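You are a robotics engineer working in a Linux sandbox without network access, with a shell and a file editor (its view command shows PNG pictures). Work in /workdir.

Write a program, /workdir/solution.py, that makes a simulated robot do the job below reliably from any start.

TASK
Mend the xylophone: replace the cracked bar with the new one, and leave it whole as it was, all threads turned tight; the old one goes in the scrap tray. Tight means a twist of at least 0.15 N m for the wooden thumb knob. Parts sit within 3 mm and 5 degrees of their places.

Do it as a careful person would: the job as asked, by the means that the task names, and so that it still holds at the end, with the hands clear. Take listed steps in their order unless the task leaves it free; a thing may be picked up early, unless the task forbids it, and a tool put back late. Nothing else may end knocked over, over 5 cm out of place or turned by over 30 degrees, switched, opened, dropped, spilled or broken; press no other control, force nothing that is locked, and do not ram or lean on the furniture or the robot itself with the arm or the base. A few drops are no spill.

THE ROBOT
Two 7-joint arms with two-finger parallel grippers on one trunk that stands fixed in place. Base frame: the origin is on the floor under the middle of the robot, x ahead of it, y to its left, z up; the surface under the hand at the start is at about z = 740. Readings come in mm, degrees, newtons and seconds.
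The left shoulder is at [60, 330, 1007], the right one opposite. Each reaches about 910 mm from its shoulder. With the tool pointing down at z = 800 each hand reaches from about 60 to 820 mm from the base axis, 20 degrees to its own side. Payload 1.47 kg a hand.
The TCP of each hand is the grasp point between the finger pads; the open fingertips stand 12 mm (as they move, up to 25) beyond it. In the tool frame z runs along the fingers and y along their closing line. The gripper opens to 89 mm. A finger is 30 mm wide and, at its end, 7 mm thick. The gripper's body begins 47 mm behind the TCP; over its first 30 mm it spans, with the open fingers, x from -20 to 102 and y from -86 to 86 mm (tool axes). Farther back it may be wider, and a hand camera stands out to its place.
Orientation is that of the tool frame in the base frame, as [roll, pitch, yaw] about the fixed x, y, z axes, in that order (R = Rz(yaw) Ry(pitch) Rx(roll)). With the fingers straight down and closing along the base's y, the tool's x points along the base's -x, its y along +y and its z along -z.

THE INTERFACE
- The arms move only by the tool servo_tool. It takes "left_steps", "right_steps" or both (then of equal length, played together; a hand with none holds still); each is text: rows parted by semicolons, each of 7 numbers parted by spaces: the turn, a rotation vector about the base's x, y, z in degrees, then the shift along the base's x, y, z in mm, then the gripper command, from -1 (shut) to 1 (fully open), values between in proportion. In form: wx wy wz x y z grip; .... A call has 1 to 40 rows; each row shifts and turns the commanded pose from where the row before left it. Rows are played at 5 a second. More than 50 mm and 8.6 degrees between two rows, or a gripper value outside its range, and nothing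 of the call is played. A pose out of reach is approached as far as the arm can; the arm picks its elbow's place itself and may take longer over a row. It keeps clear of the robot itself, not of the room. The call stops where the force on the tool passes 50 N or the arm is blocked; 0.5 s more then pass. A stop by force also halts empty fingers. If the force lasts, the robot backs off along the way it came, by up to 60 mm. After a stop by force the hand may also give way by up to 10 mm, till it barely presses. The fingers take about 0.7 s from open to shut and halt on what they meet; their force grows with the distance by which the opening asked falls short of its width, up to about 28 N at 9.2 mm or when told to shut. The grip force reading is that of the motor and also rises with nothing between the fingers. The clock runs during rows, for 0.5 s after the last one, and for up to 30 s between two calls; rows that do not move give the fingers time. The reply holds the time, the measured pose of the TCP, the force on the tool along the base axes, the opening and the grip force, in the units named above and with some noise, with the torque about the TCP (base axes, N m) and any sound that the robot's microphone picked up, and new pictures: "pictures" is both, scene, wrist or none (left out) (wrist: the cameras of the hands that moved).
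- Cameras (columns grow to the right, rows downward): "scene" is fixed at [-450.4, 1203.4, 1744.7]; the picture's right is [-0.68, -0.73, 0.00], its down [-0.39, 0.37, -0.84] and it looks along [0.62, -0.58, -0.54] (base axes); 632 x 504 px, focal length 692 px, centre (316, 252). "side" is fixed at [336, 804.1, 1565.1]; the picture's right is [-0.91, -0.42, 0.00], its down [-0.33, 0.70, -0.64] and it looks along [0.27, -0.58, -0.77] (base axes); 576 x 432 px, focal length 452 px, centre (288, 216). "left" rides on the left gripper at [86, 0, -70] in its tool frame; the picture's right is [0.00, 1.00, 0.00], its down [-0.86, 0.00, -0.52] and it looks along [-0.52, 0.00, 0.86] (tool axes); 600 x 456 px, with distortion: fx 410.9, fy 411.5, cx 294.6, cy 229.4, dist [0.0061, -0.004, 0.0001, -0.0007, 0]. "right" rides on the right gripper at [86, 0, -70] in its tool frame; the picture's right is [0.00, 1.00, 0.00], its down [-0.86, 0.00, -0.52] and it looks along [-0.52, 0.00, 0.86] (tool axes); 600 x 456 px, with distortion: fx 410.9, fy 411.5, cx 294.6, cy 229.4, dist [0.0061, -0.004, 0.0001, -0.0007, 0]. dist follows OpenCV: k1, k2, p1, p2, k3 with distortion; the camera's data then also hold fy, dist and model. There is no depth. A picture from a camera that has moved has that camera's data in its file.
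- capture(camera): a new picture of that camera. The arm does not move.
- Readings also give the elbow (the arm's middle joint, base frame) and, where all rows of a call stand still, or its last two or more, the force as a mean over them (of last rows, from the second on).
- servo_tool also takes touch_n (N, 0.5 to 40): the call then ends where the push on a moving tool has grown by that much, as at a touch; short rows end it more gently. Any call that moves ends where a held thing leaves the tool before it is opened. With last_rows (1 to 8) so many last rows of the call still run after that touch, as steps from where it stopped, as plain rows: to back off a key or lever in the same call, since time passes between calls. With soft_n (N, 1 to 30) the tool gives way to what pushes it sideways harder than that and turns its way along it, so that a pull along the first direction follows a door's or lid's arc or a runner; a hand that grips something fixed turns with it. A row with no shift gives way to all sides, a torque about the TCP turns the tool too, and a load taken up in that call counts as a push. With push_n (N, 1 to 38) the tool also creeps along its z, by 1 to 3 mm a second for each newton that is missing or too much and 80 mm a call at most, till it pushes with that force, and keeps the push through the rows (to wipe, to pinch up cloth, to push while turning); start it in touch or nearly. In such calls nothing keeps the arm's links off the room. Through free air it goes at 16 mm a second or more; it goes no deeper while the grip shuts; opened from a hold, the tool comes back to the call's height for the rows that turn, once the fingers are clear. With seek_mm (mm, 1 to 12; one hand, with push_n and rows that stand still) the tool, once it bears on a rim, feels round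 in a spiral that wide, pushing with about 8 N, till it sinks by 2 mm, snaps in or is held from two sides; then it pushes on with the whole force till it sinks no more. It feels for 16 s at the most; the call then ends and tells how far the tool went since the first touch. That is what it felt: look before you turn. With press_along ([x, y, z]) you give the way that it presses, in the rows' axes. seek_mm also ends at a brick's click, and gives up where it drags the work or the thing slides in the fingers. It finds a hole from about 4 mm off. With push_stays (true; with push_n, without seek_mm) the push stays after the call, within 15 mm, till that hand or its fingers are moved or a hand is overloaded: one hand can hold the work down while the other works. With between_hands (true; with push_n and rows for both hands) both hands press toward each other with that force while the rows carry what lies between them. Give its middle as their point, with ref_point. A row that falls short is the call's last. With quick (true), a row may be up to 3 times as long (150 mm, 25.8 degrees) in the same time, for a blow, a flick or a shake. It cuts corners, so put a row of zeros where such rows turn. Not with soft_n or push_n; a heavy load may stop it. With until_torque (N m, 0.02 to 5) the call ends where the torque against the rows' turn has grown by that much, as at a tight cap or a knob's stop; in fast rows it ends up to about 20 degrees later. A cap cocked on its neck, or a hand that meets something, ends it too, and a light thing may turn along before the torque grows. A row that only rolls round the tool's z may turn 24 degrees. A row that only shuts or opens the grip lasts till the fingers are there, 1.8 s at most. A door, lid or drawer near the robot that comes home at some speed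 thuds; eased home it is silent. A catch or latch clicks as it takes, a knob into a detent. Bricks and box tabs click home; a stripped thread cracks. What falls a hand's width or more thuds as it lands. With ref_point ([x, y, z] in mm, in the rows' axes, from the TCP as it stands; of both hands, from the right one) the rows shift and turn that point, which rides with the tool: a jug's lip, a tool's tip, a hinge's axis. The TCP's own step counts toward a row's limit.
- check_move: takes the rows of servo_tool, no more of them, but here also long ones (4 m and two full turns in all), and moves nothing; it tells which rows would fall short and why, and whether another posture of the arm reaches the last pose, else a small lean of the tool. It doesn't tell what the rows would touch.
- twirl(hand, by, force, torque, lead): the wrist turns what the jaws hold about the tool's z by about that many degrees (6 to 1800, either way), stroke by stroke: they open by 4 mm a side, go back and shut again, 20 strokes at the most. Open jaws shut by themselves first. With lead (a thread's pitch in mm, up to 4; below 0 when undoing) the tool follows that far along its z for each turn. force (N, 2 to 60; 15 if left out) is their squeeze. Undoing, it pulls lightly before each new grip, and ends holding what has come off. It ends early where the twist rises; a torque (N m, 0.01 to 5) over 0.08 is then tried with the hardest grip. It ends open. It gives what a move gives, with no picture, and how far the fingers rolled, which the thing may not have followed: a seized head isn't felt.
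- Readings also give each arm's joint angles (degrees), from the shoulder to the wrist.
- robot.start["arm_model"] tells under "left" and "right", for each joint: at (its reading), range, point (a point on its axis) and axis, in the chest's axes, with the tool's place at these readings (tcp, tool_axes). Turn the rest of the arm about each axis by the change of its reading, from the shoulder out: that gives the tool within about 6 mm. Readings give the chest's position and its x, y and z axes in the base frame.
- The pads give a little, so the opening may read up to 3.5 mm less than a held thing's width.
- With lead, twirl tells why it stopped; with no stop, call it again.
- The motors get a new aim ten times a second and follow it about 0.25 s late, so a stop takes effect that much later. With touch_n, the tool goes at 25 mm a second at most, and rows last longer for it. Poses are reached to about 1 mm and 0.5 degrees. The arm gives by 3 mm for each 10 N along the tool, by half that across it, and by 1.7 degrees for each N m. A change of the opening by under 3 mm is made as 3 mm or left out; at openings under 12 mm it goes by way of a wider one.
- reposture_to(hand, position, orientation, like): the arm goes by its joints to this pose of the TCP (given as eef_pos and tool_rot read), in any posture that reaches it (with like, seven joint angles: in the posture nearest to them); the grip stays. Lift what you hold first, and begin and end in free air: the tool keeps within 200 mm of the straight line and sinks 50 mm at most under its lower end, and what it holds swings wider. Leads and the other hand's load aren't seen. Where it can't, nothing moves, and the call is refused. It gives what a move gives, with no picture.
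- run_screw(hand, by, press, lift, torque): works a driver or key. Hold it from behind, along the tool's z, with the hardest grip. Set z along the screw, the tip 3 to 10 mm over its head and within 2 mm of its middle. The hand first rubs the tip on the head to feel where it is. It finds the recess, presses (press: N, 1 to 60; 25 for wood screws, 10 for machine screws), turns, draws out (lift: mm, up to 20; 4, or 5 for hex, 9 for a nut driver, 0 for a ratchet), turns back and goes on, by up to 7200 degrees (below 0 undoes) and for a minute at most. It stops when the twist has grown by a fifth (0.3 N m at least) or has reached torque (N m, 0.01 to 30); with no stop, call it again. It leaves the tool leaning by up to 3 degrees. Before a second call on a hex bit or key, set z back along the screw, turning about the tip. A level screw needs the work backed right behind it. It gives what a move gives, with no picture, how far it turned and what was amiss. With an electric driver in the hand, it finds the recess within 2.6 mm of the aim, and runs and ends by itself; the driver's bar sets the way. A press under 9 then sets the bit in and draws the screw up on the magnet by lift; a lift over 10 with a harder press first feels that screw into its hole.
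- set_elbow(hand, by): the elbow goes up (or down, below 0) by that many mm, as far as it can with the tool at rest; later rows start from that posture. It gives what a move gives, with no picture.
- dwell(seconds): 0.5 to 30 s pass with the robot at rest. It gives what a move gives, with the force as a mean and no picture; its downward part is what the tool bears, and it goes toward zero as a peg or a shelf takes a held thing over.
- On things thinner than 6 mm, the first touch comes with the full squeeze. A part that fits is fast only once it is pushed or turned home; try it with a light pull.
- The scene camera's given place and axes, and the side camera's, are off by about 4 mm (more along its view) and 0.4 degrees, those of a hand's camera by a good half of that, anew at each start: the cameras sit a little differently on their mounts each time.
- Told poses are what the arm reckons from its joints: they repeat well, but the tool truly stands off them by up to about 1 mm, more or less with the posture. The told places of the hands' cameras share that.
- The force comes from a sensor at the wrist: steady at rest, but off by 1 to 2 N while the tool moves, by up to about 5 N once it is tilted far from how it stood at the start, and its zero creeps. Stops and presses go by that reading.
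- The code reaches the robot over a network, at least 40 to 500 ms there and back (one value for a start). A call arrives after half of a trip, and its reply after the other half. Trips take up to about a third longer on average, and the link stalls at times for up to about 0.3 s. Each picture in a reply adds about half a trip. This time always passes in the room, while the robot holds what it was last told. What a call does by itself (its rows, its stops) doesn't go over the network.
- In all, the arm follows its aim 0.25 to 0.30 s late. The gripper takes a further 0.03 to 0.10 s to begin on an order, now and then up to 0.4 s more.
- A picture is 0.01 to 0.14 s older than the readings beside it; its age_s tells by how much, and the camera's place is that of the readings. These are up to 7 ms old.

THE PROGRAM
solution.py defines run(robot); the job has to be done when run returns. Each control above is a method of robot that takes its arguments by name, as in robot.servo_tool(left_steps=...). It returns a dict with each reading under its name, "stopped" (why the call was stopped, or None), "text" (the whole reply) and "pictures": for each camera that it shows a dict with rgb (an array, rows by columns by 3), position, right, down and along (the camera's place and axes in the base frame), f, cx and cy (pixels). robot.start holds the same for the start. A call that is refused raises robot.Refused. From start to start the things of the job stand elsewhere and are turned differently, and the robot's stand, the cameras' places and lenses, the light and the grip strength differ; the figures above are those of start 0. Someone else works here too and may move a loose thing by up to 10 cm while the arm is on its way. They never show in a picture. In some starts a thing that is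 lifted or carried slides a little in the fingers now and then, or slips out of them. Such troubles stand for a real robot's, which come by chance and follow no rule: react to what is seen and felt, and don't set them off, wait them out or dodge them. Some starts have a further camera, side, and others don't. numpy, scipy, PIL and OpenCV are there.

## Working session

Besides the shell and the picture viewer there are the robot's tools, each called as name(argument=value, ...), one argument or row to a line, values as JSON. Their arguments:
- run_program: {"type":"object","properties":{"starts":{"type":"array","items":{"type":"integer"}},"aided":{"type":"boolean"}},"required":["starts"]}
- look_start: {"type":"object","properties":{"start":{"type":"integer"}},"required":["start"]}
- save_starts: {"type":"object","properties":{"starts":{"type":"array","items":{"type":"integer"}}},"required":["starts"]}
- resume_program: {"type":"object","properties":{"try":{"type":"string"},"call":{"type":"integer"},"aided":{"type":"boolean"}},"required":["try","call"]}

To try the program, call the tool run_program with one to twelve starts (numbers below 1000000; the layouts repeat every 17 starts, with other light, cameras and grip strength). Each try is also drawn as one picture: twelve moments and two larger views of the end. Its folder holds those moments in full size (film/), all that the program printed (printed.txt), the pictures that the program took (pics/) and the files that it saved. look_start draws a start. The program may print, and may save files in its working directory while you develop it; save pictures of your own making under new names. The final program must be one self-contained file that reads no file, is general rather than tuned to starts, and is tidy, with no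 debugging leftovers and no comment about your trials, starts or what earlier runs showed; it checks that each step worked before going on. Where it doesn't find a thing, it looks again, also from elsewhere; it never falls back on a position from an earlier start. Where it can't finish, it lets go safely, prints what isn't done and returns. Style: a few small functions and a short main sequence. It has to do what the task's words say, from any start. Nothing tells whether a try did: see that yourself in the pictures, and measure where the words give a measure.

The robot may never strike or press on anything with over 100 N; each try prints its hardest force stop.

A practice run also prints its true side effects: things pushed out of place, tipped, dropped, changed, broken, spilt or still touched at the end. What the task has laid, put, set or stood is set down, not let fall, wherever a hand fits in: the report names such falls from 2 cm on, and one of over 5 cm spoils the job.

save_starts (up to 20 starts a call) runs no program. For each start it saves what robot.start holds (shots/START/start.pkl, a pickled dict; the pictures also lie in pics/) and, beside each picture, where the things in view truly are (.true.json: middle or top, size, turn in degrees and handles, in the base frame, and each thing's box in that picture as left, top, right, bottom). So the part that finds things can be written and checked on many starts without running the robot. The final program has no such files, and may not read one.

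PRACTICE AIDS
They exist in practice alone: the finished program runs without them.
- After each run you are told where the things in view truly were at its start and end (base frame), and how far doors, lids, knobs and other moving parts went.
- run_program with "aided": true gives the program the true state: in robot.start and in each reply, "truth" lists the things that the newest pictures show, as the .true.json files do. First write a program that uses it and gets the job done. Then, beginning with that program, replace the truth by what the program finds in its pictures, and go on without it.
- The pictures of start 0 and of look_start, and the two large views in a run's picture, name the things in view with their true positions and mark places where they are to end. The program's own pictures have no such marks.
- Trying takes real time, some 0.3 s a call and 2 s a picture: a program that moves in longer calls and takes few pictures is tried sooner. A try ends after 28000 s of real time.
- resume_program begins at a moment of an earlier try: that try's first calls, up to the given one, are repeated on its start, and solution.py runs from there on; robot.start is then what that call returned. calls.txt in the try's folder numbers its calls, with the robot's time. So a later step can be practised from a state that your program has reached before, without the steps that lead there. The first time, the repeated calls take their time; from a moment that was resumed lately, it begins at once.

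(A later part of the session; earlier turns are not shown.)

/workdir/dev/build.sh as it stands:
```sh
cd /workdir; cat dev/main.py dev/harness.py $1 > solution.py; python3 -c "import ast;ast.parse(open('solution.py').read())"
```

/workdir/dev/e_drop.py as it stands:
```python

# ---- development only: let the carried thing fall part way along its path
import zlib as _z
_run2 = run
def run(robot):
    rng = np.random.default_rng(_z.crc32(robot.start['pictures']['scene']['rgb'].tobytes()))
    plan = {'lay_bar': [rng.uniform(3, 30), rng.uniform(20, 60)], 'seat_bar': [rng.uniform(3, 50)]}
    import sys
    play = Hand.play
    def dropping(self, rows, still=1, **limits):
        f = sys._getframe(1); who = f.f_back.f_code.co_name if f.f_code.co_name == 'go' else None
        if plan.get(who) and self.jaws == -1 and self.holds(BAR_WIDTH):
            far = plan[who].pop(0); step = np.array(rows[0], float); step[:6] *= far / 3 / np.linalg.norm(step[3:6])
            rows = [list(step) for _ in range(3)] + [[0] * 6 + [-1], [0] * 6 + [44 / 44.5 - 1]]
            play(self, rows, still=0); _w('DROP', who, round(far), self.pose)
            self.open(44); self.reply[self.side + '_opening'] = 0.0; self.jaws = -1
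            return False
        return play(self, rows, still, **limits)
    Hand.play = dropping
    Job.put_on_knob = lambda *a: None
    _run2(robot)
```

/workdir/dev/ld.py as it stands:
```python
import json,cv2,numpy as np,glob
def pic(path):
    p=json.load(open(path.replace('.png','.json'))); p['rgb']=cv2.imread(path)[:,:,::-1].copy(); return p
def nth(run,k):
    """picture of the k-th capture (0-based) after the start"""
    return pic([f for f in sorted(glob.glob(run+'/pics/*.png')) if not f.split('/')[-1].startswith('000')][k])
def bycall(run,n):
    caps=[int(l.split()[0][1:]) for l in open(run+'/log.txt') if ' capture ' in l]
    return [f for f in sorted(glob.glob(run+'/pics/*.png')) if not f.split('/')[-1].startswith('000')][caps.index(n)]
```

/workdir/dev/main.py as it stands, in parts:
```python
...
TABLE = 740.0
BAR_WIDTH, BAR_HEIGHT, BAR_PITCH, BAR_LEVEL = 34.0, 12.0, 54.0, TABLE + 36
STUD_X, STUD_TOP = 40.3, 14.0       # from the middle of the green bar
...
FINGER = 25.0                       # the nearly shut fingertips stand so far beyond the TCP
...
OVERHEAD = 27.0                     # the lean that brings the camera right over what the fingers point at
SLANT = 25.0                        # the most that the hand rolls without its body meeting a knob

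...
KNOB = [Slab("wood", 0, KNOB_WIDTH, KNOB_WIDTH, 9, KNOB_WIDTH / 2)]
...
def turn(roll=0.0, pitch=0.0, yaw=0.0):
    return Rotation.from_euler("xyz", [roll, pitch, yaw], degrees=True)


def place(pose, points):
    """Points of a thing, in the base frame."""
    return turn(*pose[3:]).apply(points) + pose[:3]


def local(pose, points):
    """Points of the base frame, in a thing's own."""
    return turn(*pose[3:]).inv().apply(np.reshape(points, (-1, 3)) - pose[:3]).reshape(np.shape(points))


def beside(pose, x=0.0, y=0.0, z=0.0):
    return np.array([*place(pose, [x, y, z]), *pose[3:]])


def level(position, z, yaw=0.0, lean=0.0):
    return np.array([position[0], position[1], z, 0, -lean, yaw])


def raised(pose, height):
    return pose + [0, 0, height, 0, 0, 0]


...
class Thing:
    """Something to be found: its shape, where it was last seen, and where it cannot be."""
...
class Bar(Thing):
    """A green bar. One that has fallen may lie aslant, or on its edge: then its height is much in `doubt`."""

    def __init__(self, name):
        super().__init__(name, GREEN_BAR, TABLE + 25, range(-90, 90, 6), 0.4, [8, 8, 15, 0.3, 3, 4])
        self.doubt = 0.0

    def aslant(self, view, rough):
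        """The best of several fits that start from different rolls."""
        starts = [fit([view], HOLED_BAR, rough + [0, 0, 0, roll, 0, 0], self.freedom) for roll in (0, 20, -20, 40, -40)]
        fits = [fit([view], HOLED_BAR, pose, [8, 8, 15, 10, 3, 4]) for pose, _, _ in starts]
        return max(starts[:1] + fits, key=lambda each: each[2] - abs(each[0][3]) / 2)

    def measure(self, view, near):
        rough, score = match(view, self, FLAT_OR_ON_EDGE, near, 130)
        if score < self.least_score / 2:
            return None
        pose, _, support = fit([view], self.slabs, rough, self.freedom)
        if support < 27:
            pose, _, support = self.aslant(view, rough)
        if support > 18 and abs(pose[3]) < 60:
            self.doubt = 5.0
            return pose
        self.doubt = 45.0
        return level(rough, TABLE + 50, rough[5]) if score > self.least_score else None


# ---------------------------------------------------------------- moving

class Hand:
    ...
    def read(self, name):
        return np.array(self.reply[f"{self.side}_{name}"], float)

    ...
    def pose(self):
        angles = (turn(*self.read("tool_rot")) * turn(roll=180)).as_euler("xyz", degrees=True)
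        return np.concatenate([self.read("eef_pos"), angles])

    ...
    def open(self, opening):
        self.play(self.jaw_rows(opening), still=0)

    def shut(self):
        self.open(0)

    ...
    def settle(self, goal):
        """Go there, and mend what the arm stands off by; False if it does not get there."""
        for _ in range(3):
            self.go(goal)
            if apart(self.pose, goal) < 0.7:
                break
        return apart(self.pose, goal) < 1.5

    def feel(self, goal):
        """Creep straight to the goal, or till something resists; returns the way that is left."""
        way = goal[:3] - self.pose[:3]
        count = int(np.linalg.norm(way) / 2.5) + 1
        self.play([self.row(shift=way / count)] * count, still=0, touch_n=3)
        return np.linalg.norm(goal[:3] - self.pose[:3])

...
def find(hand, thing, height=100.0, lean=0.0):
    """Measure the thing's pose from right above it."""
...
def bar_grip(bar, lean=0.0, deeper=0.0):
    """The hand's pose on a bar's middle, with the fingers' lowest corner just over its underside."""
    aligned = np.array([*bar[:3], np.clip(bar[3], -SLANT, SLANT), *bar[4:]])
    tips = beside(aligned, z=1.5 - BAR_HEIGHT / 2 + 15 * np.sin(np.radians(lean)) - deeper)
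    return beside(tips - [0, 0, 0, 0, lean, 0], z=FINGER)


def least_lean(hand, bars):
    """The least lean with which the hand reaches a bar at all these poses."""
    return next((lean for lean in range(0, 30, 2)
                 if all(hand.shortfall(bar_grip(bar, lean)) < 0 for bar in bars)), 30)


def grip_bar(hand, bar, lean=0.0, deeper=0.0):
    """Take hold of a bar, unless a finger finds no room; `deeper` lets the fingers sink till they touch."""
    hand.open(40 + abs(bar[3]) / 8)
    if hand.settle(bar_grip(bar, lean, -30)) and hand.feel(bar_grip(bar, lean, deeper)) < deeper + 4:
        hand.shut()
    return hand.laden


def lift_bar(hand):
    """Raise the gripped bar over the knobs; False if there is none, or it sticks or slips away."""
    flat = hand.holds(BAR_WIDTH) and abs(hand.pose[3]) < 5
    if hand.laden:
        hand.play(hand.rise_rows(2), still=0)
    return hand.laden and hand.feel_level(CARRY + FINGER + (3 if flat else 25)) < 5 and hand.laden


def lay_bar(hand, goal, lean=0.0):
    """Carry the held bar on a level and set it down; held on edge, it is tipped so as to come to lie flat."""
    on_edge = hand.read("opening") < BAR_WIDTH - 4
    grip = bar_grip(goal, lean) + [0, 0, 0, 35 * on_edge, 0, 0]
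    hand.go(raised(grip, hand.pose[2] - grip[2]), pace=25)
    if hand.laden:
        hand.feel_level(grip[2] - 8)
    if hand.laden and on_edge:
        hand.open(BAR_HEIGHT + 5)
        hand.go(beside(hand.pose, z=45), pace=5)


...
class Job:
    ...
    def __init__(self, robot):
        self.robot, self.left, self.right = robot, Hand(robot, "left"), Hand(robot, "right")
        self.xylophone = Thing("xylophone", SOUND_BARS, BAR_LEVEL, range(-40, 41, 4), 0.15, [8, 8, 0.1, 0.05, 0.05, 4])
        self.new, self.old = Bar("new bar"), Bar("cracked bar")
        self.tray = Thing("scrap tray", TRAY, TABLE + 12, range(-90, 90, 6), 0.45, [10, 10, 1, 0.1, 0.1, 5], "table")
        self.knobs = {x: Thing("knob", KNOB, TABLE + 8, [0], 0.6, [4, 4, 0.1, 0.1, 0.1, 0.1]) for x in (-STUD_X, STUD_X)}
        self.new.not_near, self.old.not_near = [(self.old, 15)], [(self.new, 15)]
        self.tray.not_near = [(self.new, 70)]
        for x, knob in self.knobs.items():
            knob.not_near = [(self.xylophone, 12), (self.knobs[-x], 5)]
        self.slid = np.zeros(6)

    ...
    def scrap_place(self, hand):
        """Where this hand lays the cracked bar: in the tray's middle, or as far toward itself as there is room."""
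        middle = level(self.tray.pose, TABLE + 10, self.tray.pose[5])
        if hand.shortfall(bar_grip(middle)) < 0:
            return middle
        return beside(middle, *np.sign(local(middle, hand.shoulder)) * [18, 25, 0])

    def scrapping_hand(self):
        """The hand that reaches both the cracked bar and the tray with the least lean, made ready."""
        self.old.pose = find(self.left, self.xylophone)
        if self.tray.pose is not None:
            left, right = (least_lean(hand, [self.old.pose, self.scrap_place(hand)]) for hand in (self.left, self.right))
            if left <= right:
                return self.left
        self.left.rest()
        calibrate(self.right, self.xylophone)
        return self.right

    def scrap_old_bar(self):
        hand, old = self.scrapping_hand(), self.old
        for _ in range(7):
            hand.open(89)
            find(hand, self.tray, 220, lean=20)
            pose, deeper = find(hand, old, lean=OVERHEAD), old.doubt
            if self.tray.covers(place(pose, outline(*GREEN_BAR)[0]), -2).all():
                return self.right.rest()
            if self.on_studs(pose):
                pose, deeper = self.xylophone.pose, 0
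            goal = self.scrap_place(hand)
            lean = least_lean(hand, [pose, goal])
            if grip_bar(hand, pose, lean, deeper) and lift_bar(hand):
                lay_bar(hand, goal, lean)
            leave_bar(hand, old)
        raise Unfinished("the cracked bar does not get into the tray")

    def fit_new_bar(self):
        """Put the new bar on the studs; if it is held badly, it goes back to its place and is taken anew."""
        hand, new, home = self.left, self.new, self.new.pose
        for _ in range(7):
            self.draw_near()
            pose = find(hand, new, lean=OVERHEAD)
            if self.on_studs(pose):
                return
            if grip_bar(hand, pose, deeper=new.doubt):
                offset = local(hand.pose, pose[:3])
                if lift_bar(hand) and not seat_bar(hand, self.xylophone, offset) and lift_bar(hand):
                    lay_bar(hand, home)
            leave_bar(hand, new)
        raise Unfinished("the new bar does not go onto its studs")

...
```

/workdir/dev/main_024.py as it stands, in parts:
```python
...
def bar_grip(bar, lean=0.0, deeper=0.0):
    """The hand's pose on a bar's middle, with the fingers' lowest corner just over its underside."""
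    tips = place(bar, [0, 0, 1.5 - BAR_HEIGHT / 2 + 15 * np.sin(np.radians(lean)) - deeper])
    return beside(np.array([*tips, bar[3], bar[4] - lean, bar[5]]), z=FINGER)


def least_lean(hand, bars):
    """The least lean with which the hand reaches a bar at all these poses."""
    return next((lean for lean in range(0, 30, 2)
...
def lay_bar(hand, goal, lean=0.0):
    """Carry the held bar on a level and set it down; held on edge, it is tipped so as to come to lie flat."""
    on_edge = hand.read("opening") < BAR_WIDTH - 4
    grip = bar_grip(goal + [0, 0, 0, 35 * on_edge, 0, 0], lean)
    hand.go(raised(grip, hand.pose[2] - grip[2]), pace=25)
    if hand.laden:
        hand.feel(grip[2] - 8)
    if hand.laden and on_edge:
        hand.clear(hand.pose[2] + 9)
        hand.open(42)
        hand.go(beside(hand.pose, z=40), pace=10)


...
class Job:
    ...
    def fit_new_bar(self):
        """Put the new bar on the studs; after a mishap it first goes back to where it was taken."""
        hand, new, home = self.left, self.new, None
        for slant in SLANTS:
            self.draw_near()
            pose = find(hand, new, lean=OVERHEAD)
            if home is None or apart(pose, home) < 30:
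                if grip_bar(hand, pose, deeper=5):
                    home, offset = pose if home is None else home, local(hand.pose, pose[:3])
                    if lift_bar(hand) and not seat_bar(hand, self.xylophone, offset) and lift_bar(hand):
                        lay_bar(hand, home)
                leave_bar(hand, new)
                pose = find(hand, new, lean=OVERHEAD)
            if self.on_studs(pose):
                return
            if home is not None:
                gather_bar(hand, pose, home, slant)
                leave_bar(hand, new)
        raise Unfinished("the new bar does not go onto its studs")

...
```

```bash
cd /workdir; python3 - <<'EOF'
s=open('dev/main.py').read()
def rep(a,b,n=1):
    global s
    assert s.count(a)==n,(a,s.count(a)); s=s.replace(a,b)
def between(a,b,new):
    global s
    i=s.index(a); j=s.index(b,i); s=s[:i]+new+s[j:]
rep('SLANT = 25.0  ','SLANT = 28.0  ')
between('        if support > 18 and abs(pose[3]) < 60:','# ---------------------------------------------------------------- moving','''        if support < 18 and score < self.least_score:
            return None
        steep = support < 18 or abs(pose[3]) > SLANT
        self.doubt = 45.0 if steep else 5.0
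        return level(rough, TABLE + 50, rough[5]) if steep else pose


''')
rep('"""A green bar. One that has fallen may lie aslant, or on its edge: then its height is much in `doubt`."""',
    '"""A green bar. A fallen one may lie aslant; if steeply, it is placed roughly, its height left in `doubt`."""')
between('    aligned = np.array([*bar[:3]','def least_lean','''    tips = place(bar, [0, 0, 1.5 - BAR_HEIGHT / 2 + 15 * np.sin(np.radians(lean)) - deeper])
    angles = (turn(*bar[3:]) * turn(pitch=-lean)).as_euler("xyz", degrees=True)
    return beside(np.array([*tips, *angles]), z=FINGER)


''')
rep('grip = bar_grip(goal, lean) + [0, 0, 0, 35 * on_edge, 0, 0]','grip = bar_grip(goal + [0, 0, 0, 35 * on_edge, 0, 0], lean)')
open('dev/main.py','w').write(s)
EOF
sh dev/build.sh dev/e_drop.py
```

```text
(no output)
```

run_program(
  starts=[119,120,122,124,126,128],
  aided=true,
)

```text
start 119: the program ran to its end; ended at 388 s after 180 calls; force stops 0; side effects: none; picture: runs/027_start119/film.png
truly, at the start (base frame, mm): toy xylophone middle [641.0, 255.0, 765.0], turned -90.0 degrees; red bar middle [641.0, 363.0, 776.0], turned -90.0 degrees; orange bar middle [641.0, 309.0, 776.0], turned -90.0 degrees; yellow bar middle [641.0, 255.0, 776.0], turned -90.0 degrees; new bar middle [647.0, 558.0, 758.0], turned -98.0 degrees; blue bar middle [641.0, 147.0, 776.0], turned -90.0 degrees; wooden thumb knob middle [591.0, 363.0, 790.0], turned -90.0 degrees; wooden thumb knob middle [690.0, 363.0, 790.0], turned -90.0 degrees; wooden thumb knob middle [594.0, 309.0, 790.0], turned -90.0 degrees; wooden thumb knob middle [687.0, 309.0, 790.0], turned -90.0 degrees; wooden thumb knob middle [597.0, 255.0, 790.0], turned -90.0 degrees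; wooden thumb knob middle [684.0, 255.0, 790.0], turned -90.0 degrees; wooden thumb knob middle [600.0, 201.0, 790.0], turned -90.0 degrees; wooden thumb knob middle [681.0, 201.0, 790.0], turned -90.0 degrees; wooden thumb knob middle [603.0, 147.0, 790.0], turned -90.0 degrees; wooden thumb knob middle [678.0, 147.0, 790.0], turned -90.0 degrees
truly, at the end (base frame, mm): toy xylophone middle [640.0, 255.0, 765.0], turned -90.0 degrees; red bar middle [640.0, 363.0, 776.0], turned -90.0 degrees; orange bar middle [640.0, 309.0, 776.0], turned -90.0 degrees; yellow bar middle [640.0, 255.0, 776.0], turned -90.0 degrees; new bar middle [640.0, 202.0, 776.0], turned -91.0 degrees; blue bar middle [639.0, 147.0, 776.0], turned -90.0 degrees; wooden thumb knob middle [590.0, 364.0, 790.0], turned -90.0 degrees; wooden thumb knob middle [690.0, 363.0, 790.0], turned -90.0 degrees; wooden thumb knob middle [593.0, 310.0, 790.0], turned -90.0 degrees; wooden thumb knob middle [687.0, 309.0, 790.0], turned -90.0 degrees; wooden thumb knob middle [596.0, 256.0, 790.0], turned -90.0 degrees; wooden thumb knob middle [683.0, 255.0, 790.0], turned -90.0 degrees; wooden thumb knob middle [509.0, 171.0, 748.0], turned 55.0 degrees; wooden thumb knob middle [510.0, 234.0, 748.0], turned 45.0 degrees; wooden thumb knob middle [602.0, 147.0, 790.0], turned -90.0 degrees; wooden thumb knob middle [677.0, 147.0, 790.0], turned -90.0 degrees
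The xylophone is mended.

start 120: the program ran to its end; ended at 629 s after 252 calls; force stops 0; side effects: none; picture: runs/027_start120/film.png
truly, at the start (base frame, mm): toy xylophone middle [676.0, 78.0, 765.0], turned -90.0 degrees; red bar middle [676.0, 186.0, 776.0], turned -90.0 degrees; orange bar middle [676.0, 132.0, 776.0], turned -90.0 degrees; yellow bar middle [676.0, 78.0, 776.0], turned -90.0 degrees; new bar middle [668.0, 365.0, 758.0], turned -100.0 degrees; blue bar middle [676.0, -30.0, 776.0], turned -90.0 degrees; wooden thumb knob middle [626.0, 186.0, 790.0], turned -90.0 degrees; wooden thumb knob middle [726.0, 186.0, 790.0], turned -90.0 degrees; wooden thumb knob middle [629.0, 132.0, 790.0], turned -90.0 degrees; wooden thumb knob middle [723.0, 132.0, 790.0], turned -90.0 degrees; wooden thumb knob middle [632.0, 78.0, 790.0], turned -90.0 degrees; wooden thumb knob middle [719.0, 78.0, 790.0], turned -90.0 degrees; wooden thumb knob middle [636.0, 24.0, 790.0], turned -90.0 degrees; wooden thumb knob middle [716.0, 24.0, 790.0], turned -90.0 degrees; wooden thumb knob middle [639.0, -30.0, 790.0], turned -90.0 degrees; wooden thumb knob middle [713.0, -30.0, 790.0], turned -90.0 degrees
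truly, at the end (base frame, mm): toy xylophone middle [656.0, 86.0, 765.0], turned -90.0 degrees; red bar middle [656.0, 194.0, 776.0], turned -90.0 degrees; orange bar middle [656.0, 140.0, 776.0], turned -90.0 degrees; yellow bar middle [656.0, 86.0, 776.0], turned -90.0 degrees; new bar middle [667.0, 349.0, 754.0], turned 78.0 degrees; blue bar middle [657.0, -22.0, 776.0], turned -90.0 degrees; wooden thumb knob middle [606.0, 194.0, 790.0], turned -90.0 degrees; wooden thumb knob middle [705.0, 195.0, 790.0], turned -90.0 degrees; wooden thumb knob middle [609.0, 140.0, 790.0], turned -90.0 degrees; wooden thumb knob middle [703.0, 141.0, 790.0], turned -90.0 degrees; wooden thumb knob middle [613.0, 86.0, 790.0], turned -90.0 degrees; wooden thumb knob middle [700.0, 87.0, 790.0], turned -90.0 degrees; wooden thumb knob middle [526.0, 1.0, 748.0], turned 42.0 degrees; wooden thumb knob middle [527.0, 65.0, 748.0], turned 45.0 degrees; wooden thumb knob middle [620.0, -22.0, 790.0], turned -90.0 degrees; wooden thumb knob middle [694.0, -21.0, 790.0], turned -90.0 degrees
Stopped: the new bar does not go onto its studs. Not done: fitting the new bar, screwing the far knob tight, screwing the near knob tight, putting the xylophone back in its place.

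start 122: the program ran to its end; ended at 432 s after 195 calls; force stops 0; side effects: none; picture: runs/027_start122/film.png
truly, at the start (base frame, mm): toy xylophone middle [638.0, 117.0, 765.0], turned -98.0 degrees; red bar middle [652.0, 224.0, 776.0], turned -98.0 degrees; orange bar middle [645.0, 171.0, 776.0], turned -98.0 degrees; yellow bar middle [638.0, 117.0, 776.0], turned -98.0 degrees; new bar middle [640.0, 405.0, 758.0], turned -94.0 degrees; blue bar middle [623.0, 10.0, 776.0], turned -98.0 degrees; wooden thumb knob middle [603.0, 231.0, 790.0], turned -98.0 degrees; wooden thumb knob middle [701.0, 218.0, 790.0], turned -98.0 degrees; wooden thumb knob middle [599.0, 177.0, 790.0], turned -98.0 degrees; wooden thumb knob middle [691.0, 164.0, 790.0], turned -98.0 degrees; wooden thumb knob middle [594.0, 123.0, 790.0], turned -98.0 degrees; wooden thumb knob middle [681.0, 111.0, 790.0], turned -98.0 degrees; wooden thumb knob middle [590.0, 69.0, 790.0], turned -98.0 degrees; wooden thumb knob middle [670.0, 58.0, 790.0], turned -98.0 degrees; wooden thumb knob middle [586.0, 15.0, 790.0], turned -98.0 degrees; wooden thumb knob middle [660.0, 5.0, 790.0], turned -98.0 degrees
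truly, at the end (base frame, mm): toy xylophone middle [638.0, 118.0, 765.0], turned -98.0 degrees; red bar middle [653.0, 225.0, 776.0], turned -98.0 degrees; orange bar middle [645.0, 172.0, 776.0], turned -98.0 degrees; yellow bar middle [638.0, 118.0, 776.0], turned -98.0 degrees; new bar middle [631.0, 66.0, 776.0], turned -98.0 degrees; blue bar middle [622.0, 12.0, 776.0], turned -98.0 degrees; wooden thumb knob middle [604.0, 232.0, 790.0], turned -98.0 degrees; wooden thumb knob middle [702.0, 218.0, 790.0], turned -98.0 degrees; wooden thumb knob middle [599.0, 179.0, 790.0], turned -98.0 degrees; wooden thumb knob middle [691.0, 165.0, 790.0], turned -98.0 degrees; wooden thumb knob middle [595.0, 125.0, 790.0], turned -98.0 degrees; wooden thumb knob middle [681.0, 112.0, 790.0], turned -98.0 degrees; wooden thumb knob middle [497.0, 50.0, 748.0], turned 42.0 degrees; wooden thumb knob middle [506.0, 116.0, 748.0], turned 47.0 degrees; wooden thumb knob middle [586.0, 17.0, 790.0], turned -98.0 degrees; wooden thumb knob middle [659.0, 6.0, 790.0], turned -98.0 degrees
The xylophone is mended.

start 124: the program ran to its end; ended at 437 s after 200 calls; force stops 0; side effects: none; picture: runs/027_start124/film.png
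truly, at the start (base frame, mm): toy xylophone middle [641.0, 113.0, 765.0], turned -90.0 degrees; red bar middle [641.0, 221.0, 776.0], turned -90.0 degrees; orange bar middle [641.0, 167.0, 776.0], turned -90.0 degrees; yellow bar middle [641.0, 113.0, 776.0], turned -90.0 degrees; new bar middle [630.0, 398.0, 758.0], turned -92.0 degrees; blue bar middle [641.0, 5.0, 776.0], turned -90.0 degrees; wooden thumb knob middle [591.0, 221.0, 790.0], turned -90.0 degrees; wooden thumb knob middle [690.0, 221.0, 790.0], turned -90.0 degrees; wooden thumb knob middle [594.0, 167.0, 790.0], turned -90.0 degrees; wooden thumb knob middle [687.0, 167.0, 790.0], turned -90.0 degrees; wooden thumb knob middle [597.0, 113.0, 790.0], turned -90.0 degrees; wooden thumb knob middle [684.0, 113.0, 790.0], turned -90.0 degrees; wooden thumb knob middle [600.0, 59.0, 790.0], turned -90.0 degrees; wooden thumb knob middle [681.0, 59.0, 790.0], turned -90.0 degrees; wooden thumb knob middle [603.0, 5.0, 790.0], turned -90.0 degrees; wooden thumb knob middle [678.0, 5.0, 790.0], turned -90.0 degrees
truly, at the end (base frame, mm): toy xylophone middle [640.0, 113.0, 765.0], turned -90.0 degrees; red bar middle [640.0, 221.0, 776.0], turned -90.0 degrees; orange bar middle [640.0, 167.0, 776.0], turned -90.0 degrees; yellow bar middle [640.0, 113.0, 776.0], turned -90.0 degrees; new bar middle [630.0, 398.0, 758.0], turned -92.0 degrees; blue bar middle [639.0, 5.0, 776.0], turned -90.0 degrees; wooden thumb knob middle [590.0, 221.0, 790.0], turned -90.0 degrees; wooden thumb knob middle [690.0, 221.0, 790.0], turned -90.0 degrees; wooden thumb knob middle [593.0, 167.0, 790.0], turned -90.0 degrees; wooden thumb knob middle [686.0, 167.0, 790.0], turned -90.0 degrees; wooden thumb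 knob middle [596.0, 113.0, 790.0], turned -90.0 degrees; wooden thumb knob middle [683.0, 113.0, 790.0], turned -90.0 degrees; wooden thumb knob middle [512.0, 28.0, 748.0], turned 42.0 degrees; wooden thumb knob middle [512.0, 91.0, 748.0], turned 48.0 degrees; wooden thumb knob middle [602.0, 5.0, 790.0], turned -90.0 degrees; wooden thumb knob middle [677.0, 5.0, 790.0], turned -90.0 degrees
Stopped: the cracked bar does not get into the tray. Not done: scrapping the cracked bar, fitting the new bar, screwing the far knob tight, screwing the near knob tight, putting the xylophone back in its place.

start 126: the program ran to its end; ended at 522 s after 242 calls; force stops 0; side effects: none; picture: runs/027_start126/film.png
truly, at the start (base frame, mm): toy xylophone middle [641.0, 42.0, 765.0], turned -90.0 degrees; red bar middle [641.0, 150.0, 776.0], turned -90.0 degrees; orange bar middle [641.0, 96.0, 776.0], turned -90.0 degrees; yellow bar middle [641.0, 42.0, 776.0], turned -90.0 degrees; new bar middle [611.0, 332.0, 758.0], turned -74.0 degrees; blue bar middle [641.0, -66.0, 776.0], turned -90.0 degrees; wooden thumb knob middle [591.0, 150.0, 790.0], turned -90.0 degrees; wooden thumb knob middle [690.0, 150.0, 790.0], turned -90.0 degrees; wooden thumb knob middle [594.0, 96.0, 790.0], turned -90.0 degrees; wooden thumb knob middle [687.0, 96.0, 790.0], turned -90.0 degrees; wooden thumb knob middle [597.0, 42.0, 790.0], turned -90.0 degrees; wooden thumb knob middle [684.0, 42.0, 790.0], turned -90.0 degrees; wooden thumb knob middle [600.0, -12.0, 790.0], turned -90.0 degrees; wooden thumb knob middle [681.0, -12.0, 790.0], turned -90.0 degrees; wooden thumb knob middle [603.0, -66.0, 790.0], turned -90.0 degrees; wooden thumb knob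 middle [678.0, -66.0, 790.0], turned -90.0 degrees
truly, at the end (base frame, mm): toy xylophone middle [640.0, 43.0, 765.0], turned -90.0 degrees; red bar middle [639.0, 151.0, 776.0], turned -90.0 degrees; orange bar middle [640.0, 97.0, 776.0], turned -90.0 degrees; yellow bar middle [640.0, 43.0, 776.0], turned -90.0 degrees; new bar middle [640.0, -11.0, 776.0], turned 90.0 degrees; blue bar middle [640.0, -65.0, 776.0], turned -90.0 degrees; wooden thumb knob middle [590.0, 150.0, 790.0], turned -90.0 degrees; wooden thumb knob middle [689.0, 151.0, 790.0], turned -90.0 degrees; wooden thumb knob middle [593.0, 96.0, 790.0], turned -90.0 degrees; wooden thumb knob middle [686.0, 97.0, 790.0], turned -90.0 degrees; wooden thumb knob middle [596.0, 42.0, 790.0], turned -90.0 degrees; wooden thumb knob middle [683.0, 43.0, 790.0], turned -90.0 degrees; wooden thumb knob middle [505.0, -40.0, 748.0], turned 50.0 degrees; wooden thumb knob middle [505.0, 24.0, 748.0], turned 40.0 degrees; wooden thumb knob middle [603.0, -66.0, 790.0], turned -90.0 degrees; wooden thumb knob middle [677.0, -65.0, 790.0], turned -90.0 degrees
The xylophone is mended.

start 128: the program ran to its end; ended at 417 s after 198 calls; force stops 0; side effects: none; picture: runs/027_start128/film.png
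truly, at the start (base frame, mm): toy xylophone middle [641.0, 113.0, 765.0], turned -90.0 degrees; red bar middle [641.0, 221.0, 776.0], turned -90.0 degrees; orange bar middle [641.0, 167.0, 776.0], turned -90.0 degrees; yellow bar middle [641.0, 113.0, 776.0], turned -90.0 degrees; new bar middle [636.0, 413.0, 758.0], turned -62.0 degrees; blue bar middle [641.0, 5.0, 776.0], turned -90.0 degrees; wooden thumb knob middle [591.0, 221.0, 790.0], turned -90.0 degrees; wooden thumb knob middle [690.0, 221.0, 790.0], turned -90.0 degrees; wooden thumb knob middle [594.0, 167.0, 790.0], turned -90.0 degrees; wooden thumb knob middle [687.0, 167.0, 790.0], turned -90.0 degrees; wooden thumb knob middle [597.0, 113.0, 790.0], turned -90.0 degrees; wooden thumb knob middle [684.0, 113.0, 790.0], turned -90.0 degrees; wooden thumb knob middle [600.0, 59.0, 790.0], turned -90.0 degrees; wooden thumb knob middle [681.0, 59.0, 790.0], turned -90.0 degrees; wooden thumb knob middle [603.0, 5.0, 790.0], turned -90.0 degrees; wooden thumb knob middle [678.0, 5.0, 790.0], turned -90.0 degrees
truly, at the end (base frame, mm): toy xylophone middle [641.0, 114.0, 765.0], turned -90.0 degrees; red bar middle [640.0, 222.0, 776.0], turned -90.0 degrees; orange bar middle [640.0, 168.0, 776.0], turned -90.0 degrees; yellow bar middle [641.0, 114.0, 776.0], turned -90.0 degrees; new bar middle [636.0, 413.0, 758.0], turned -62.0 degrees; blue bar middle [641.0, 6.0, 776.0], turned -90.0 degrees; wooden thumb knob middle [591.0, 222.0, 790.0], turned -90.0 degrees; wooden thumb knob middle [690.0, 222.0, 790.0], turned -90.0 degrees; wooden thumb knob middle [594.0, 168.0, 790.0], turned -90.0 degrees; wooden thumb knob middle [687.0, 168.0, 790.0], turned -90.0 degrees; wooden thumb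 knob middle [597.0, 114.0, 790.0], turned -90.0 degrees; wooden thumb knob middle [684.0, 114.0, 790.0], turned -90.0 degrees; wooden thumb knob middle [511.0, 28.0, 748.0], turned 42.0 degrees; wooden thumb knob middle [511.0, 91.0, 748.0], turned 48.0 degrees; wooden thumb knob middle [604.0, 6.0, 790.0], turned -90.0 degrees; wooden thumb knob middle [678.0, 6.0, 790.0], turned -90.0 degrees
Stopped: the cracked bar does not get into the tray. Not done: scrapping the cracked bar, fitting the new bar, screwing the far knob tight, screwing the near knob tight, putting the xylophone back in its place.
```

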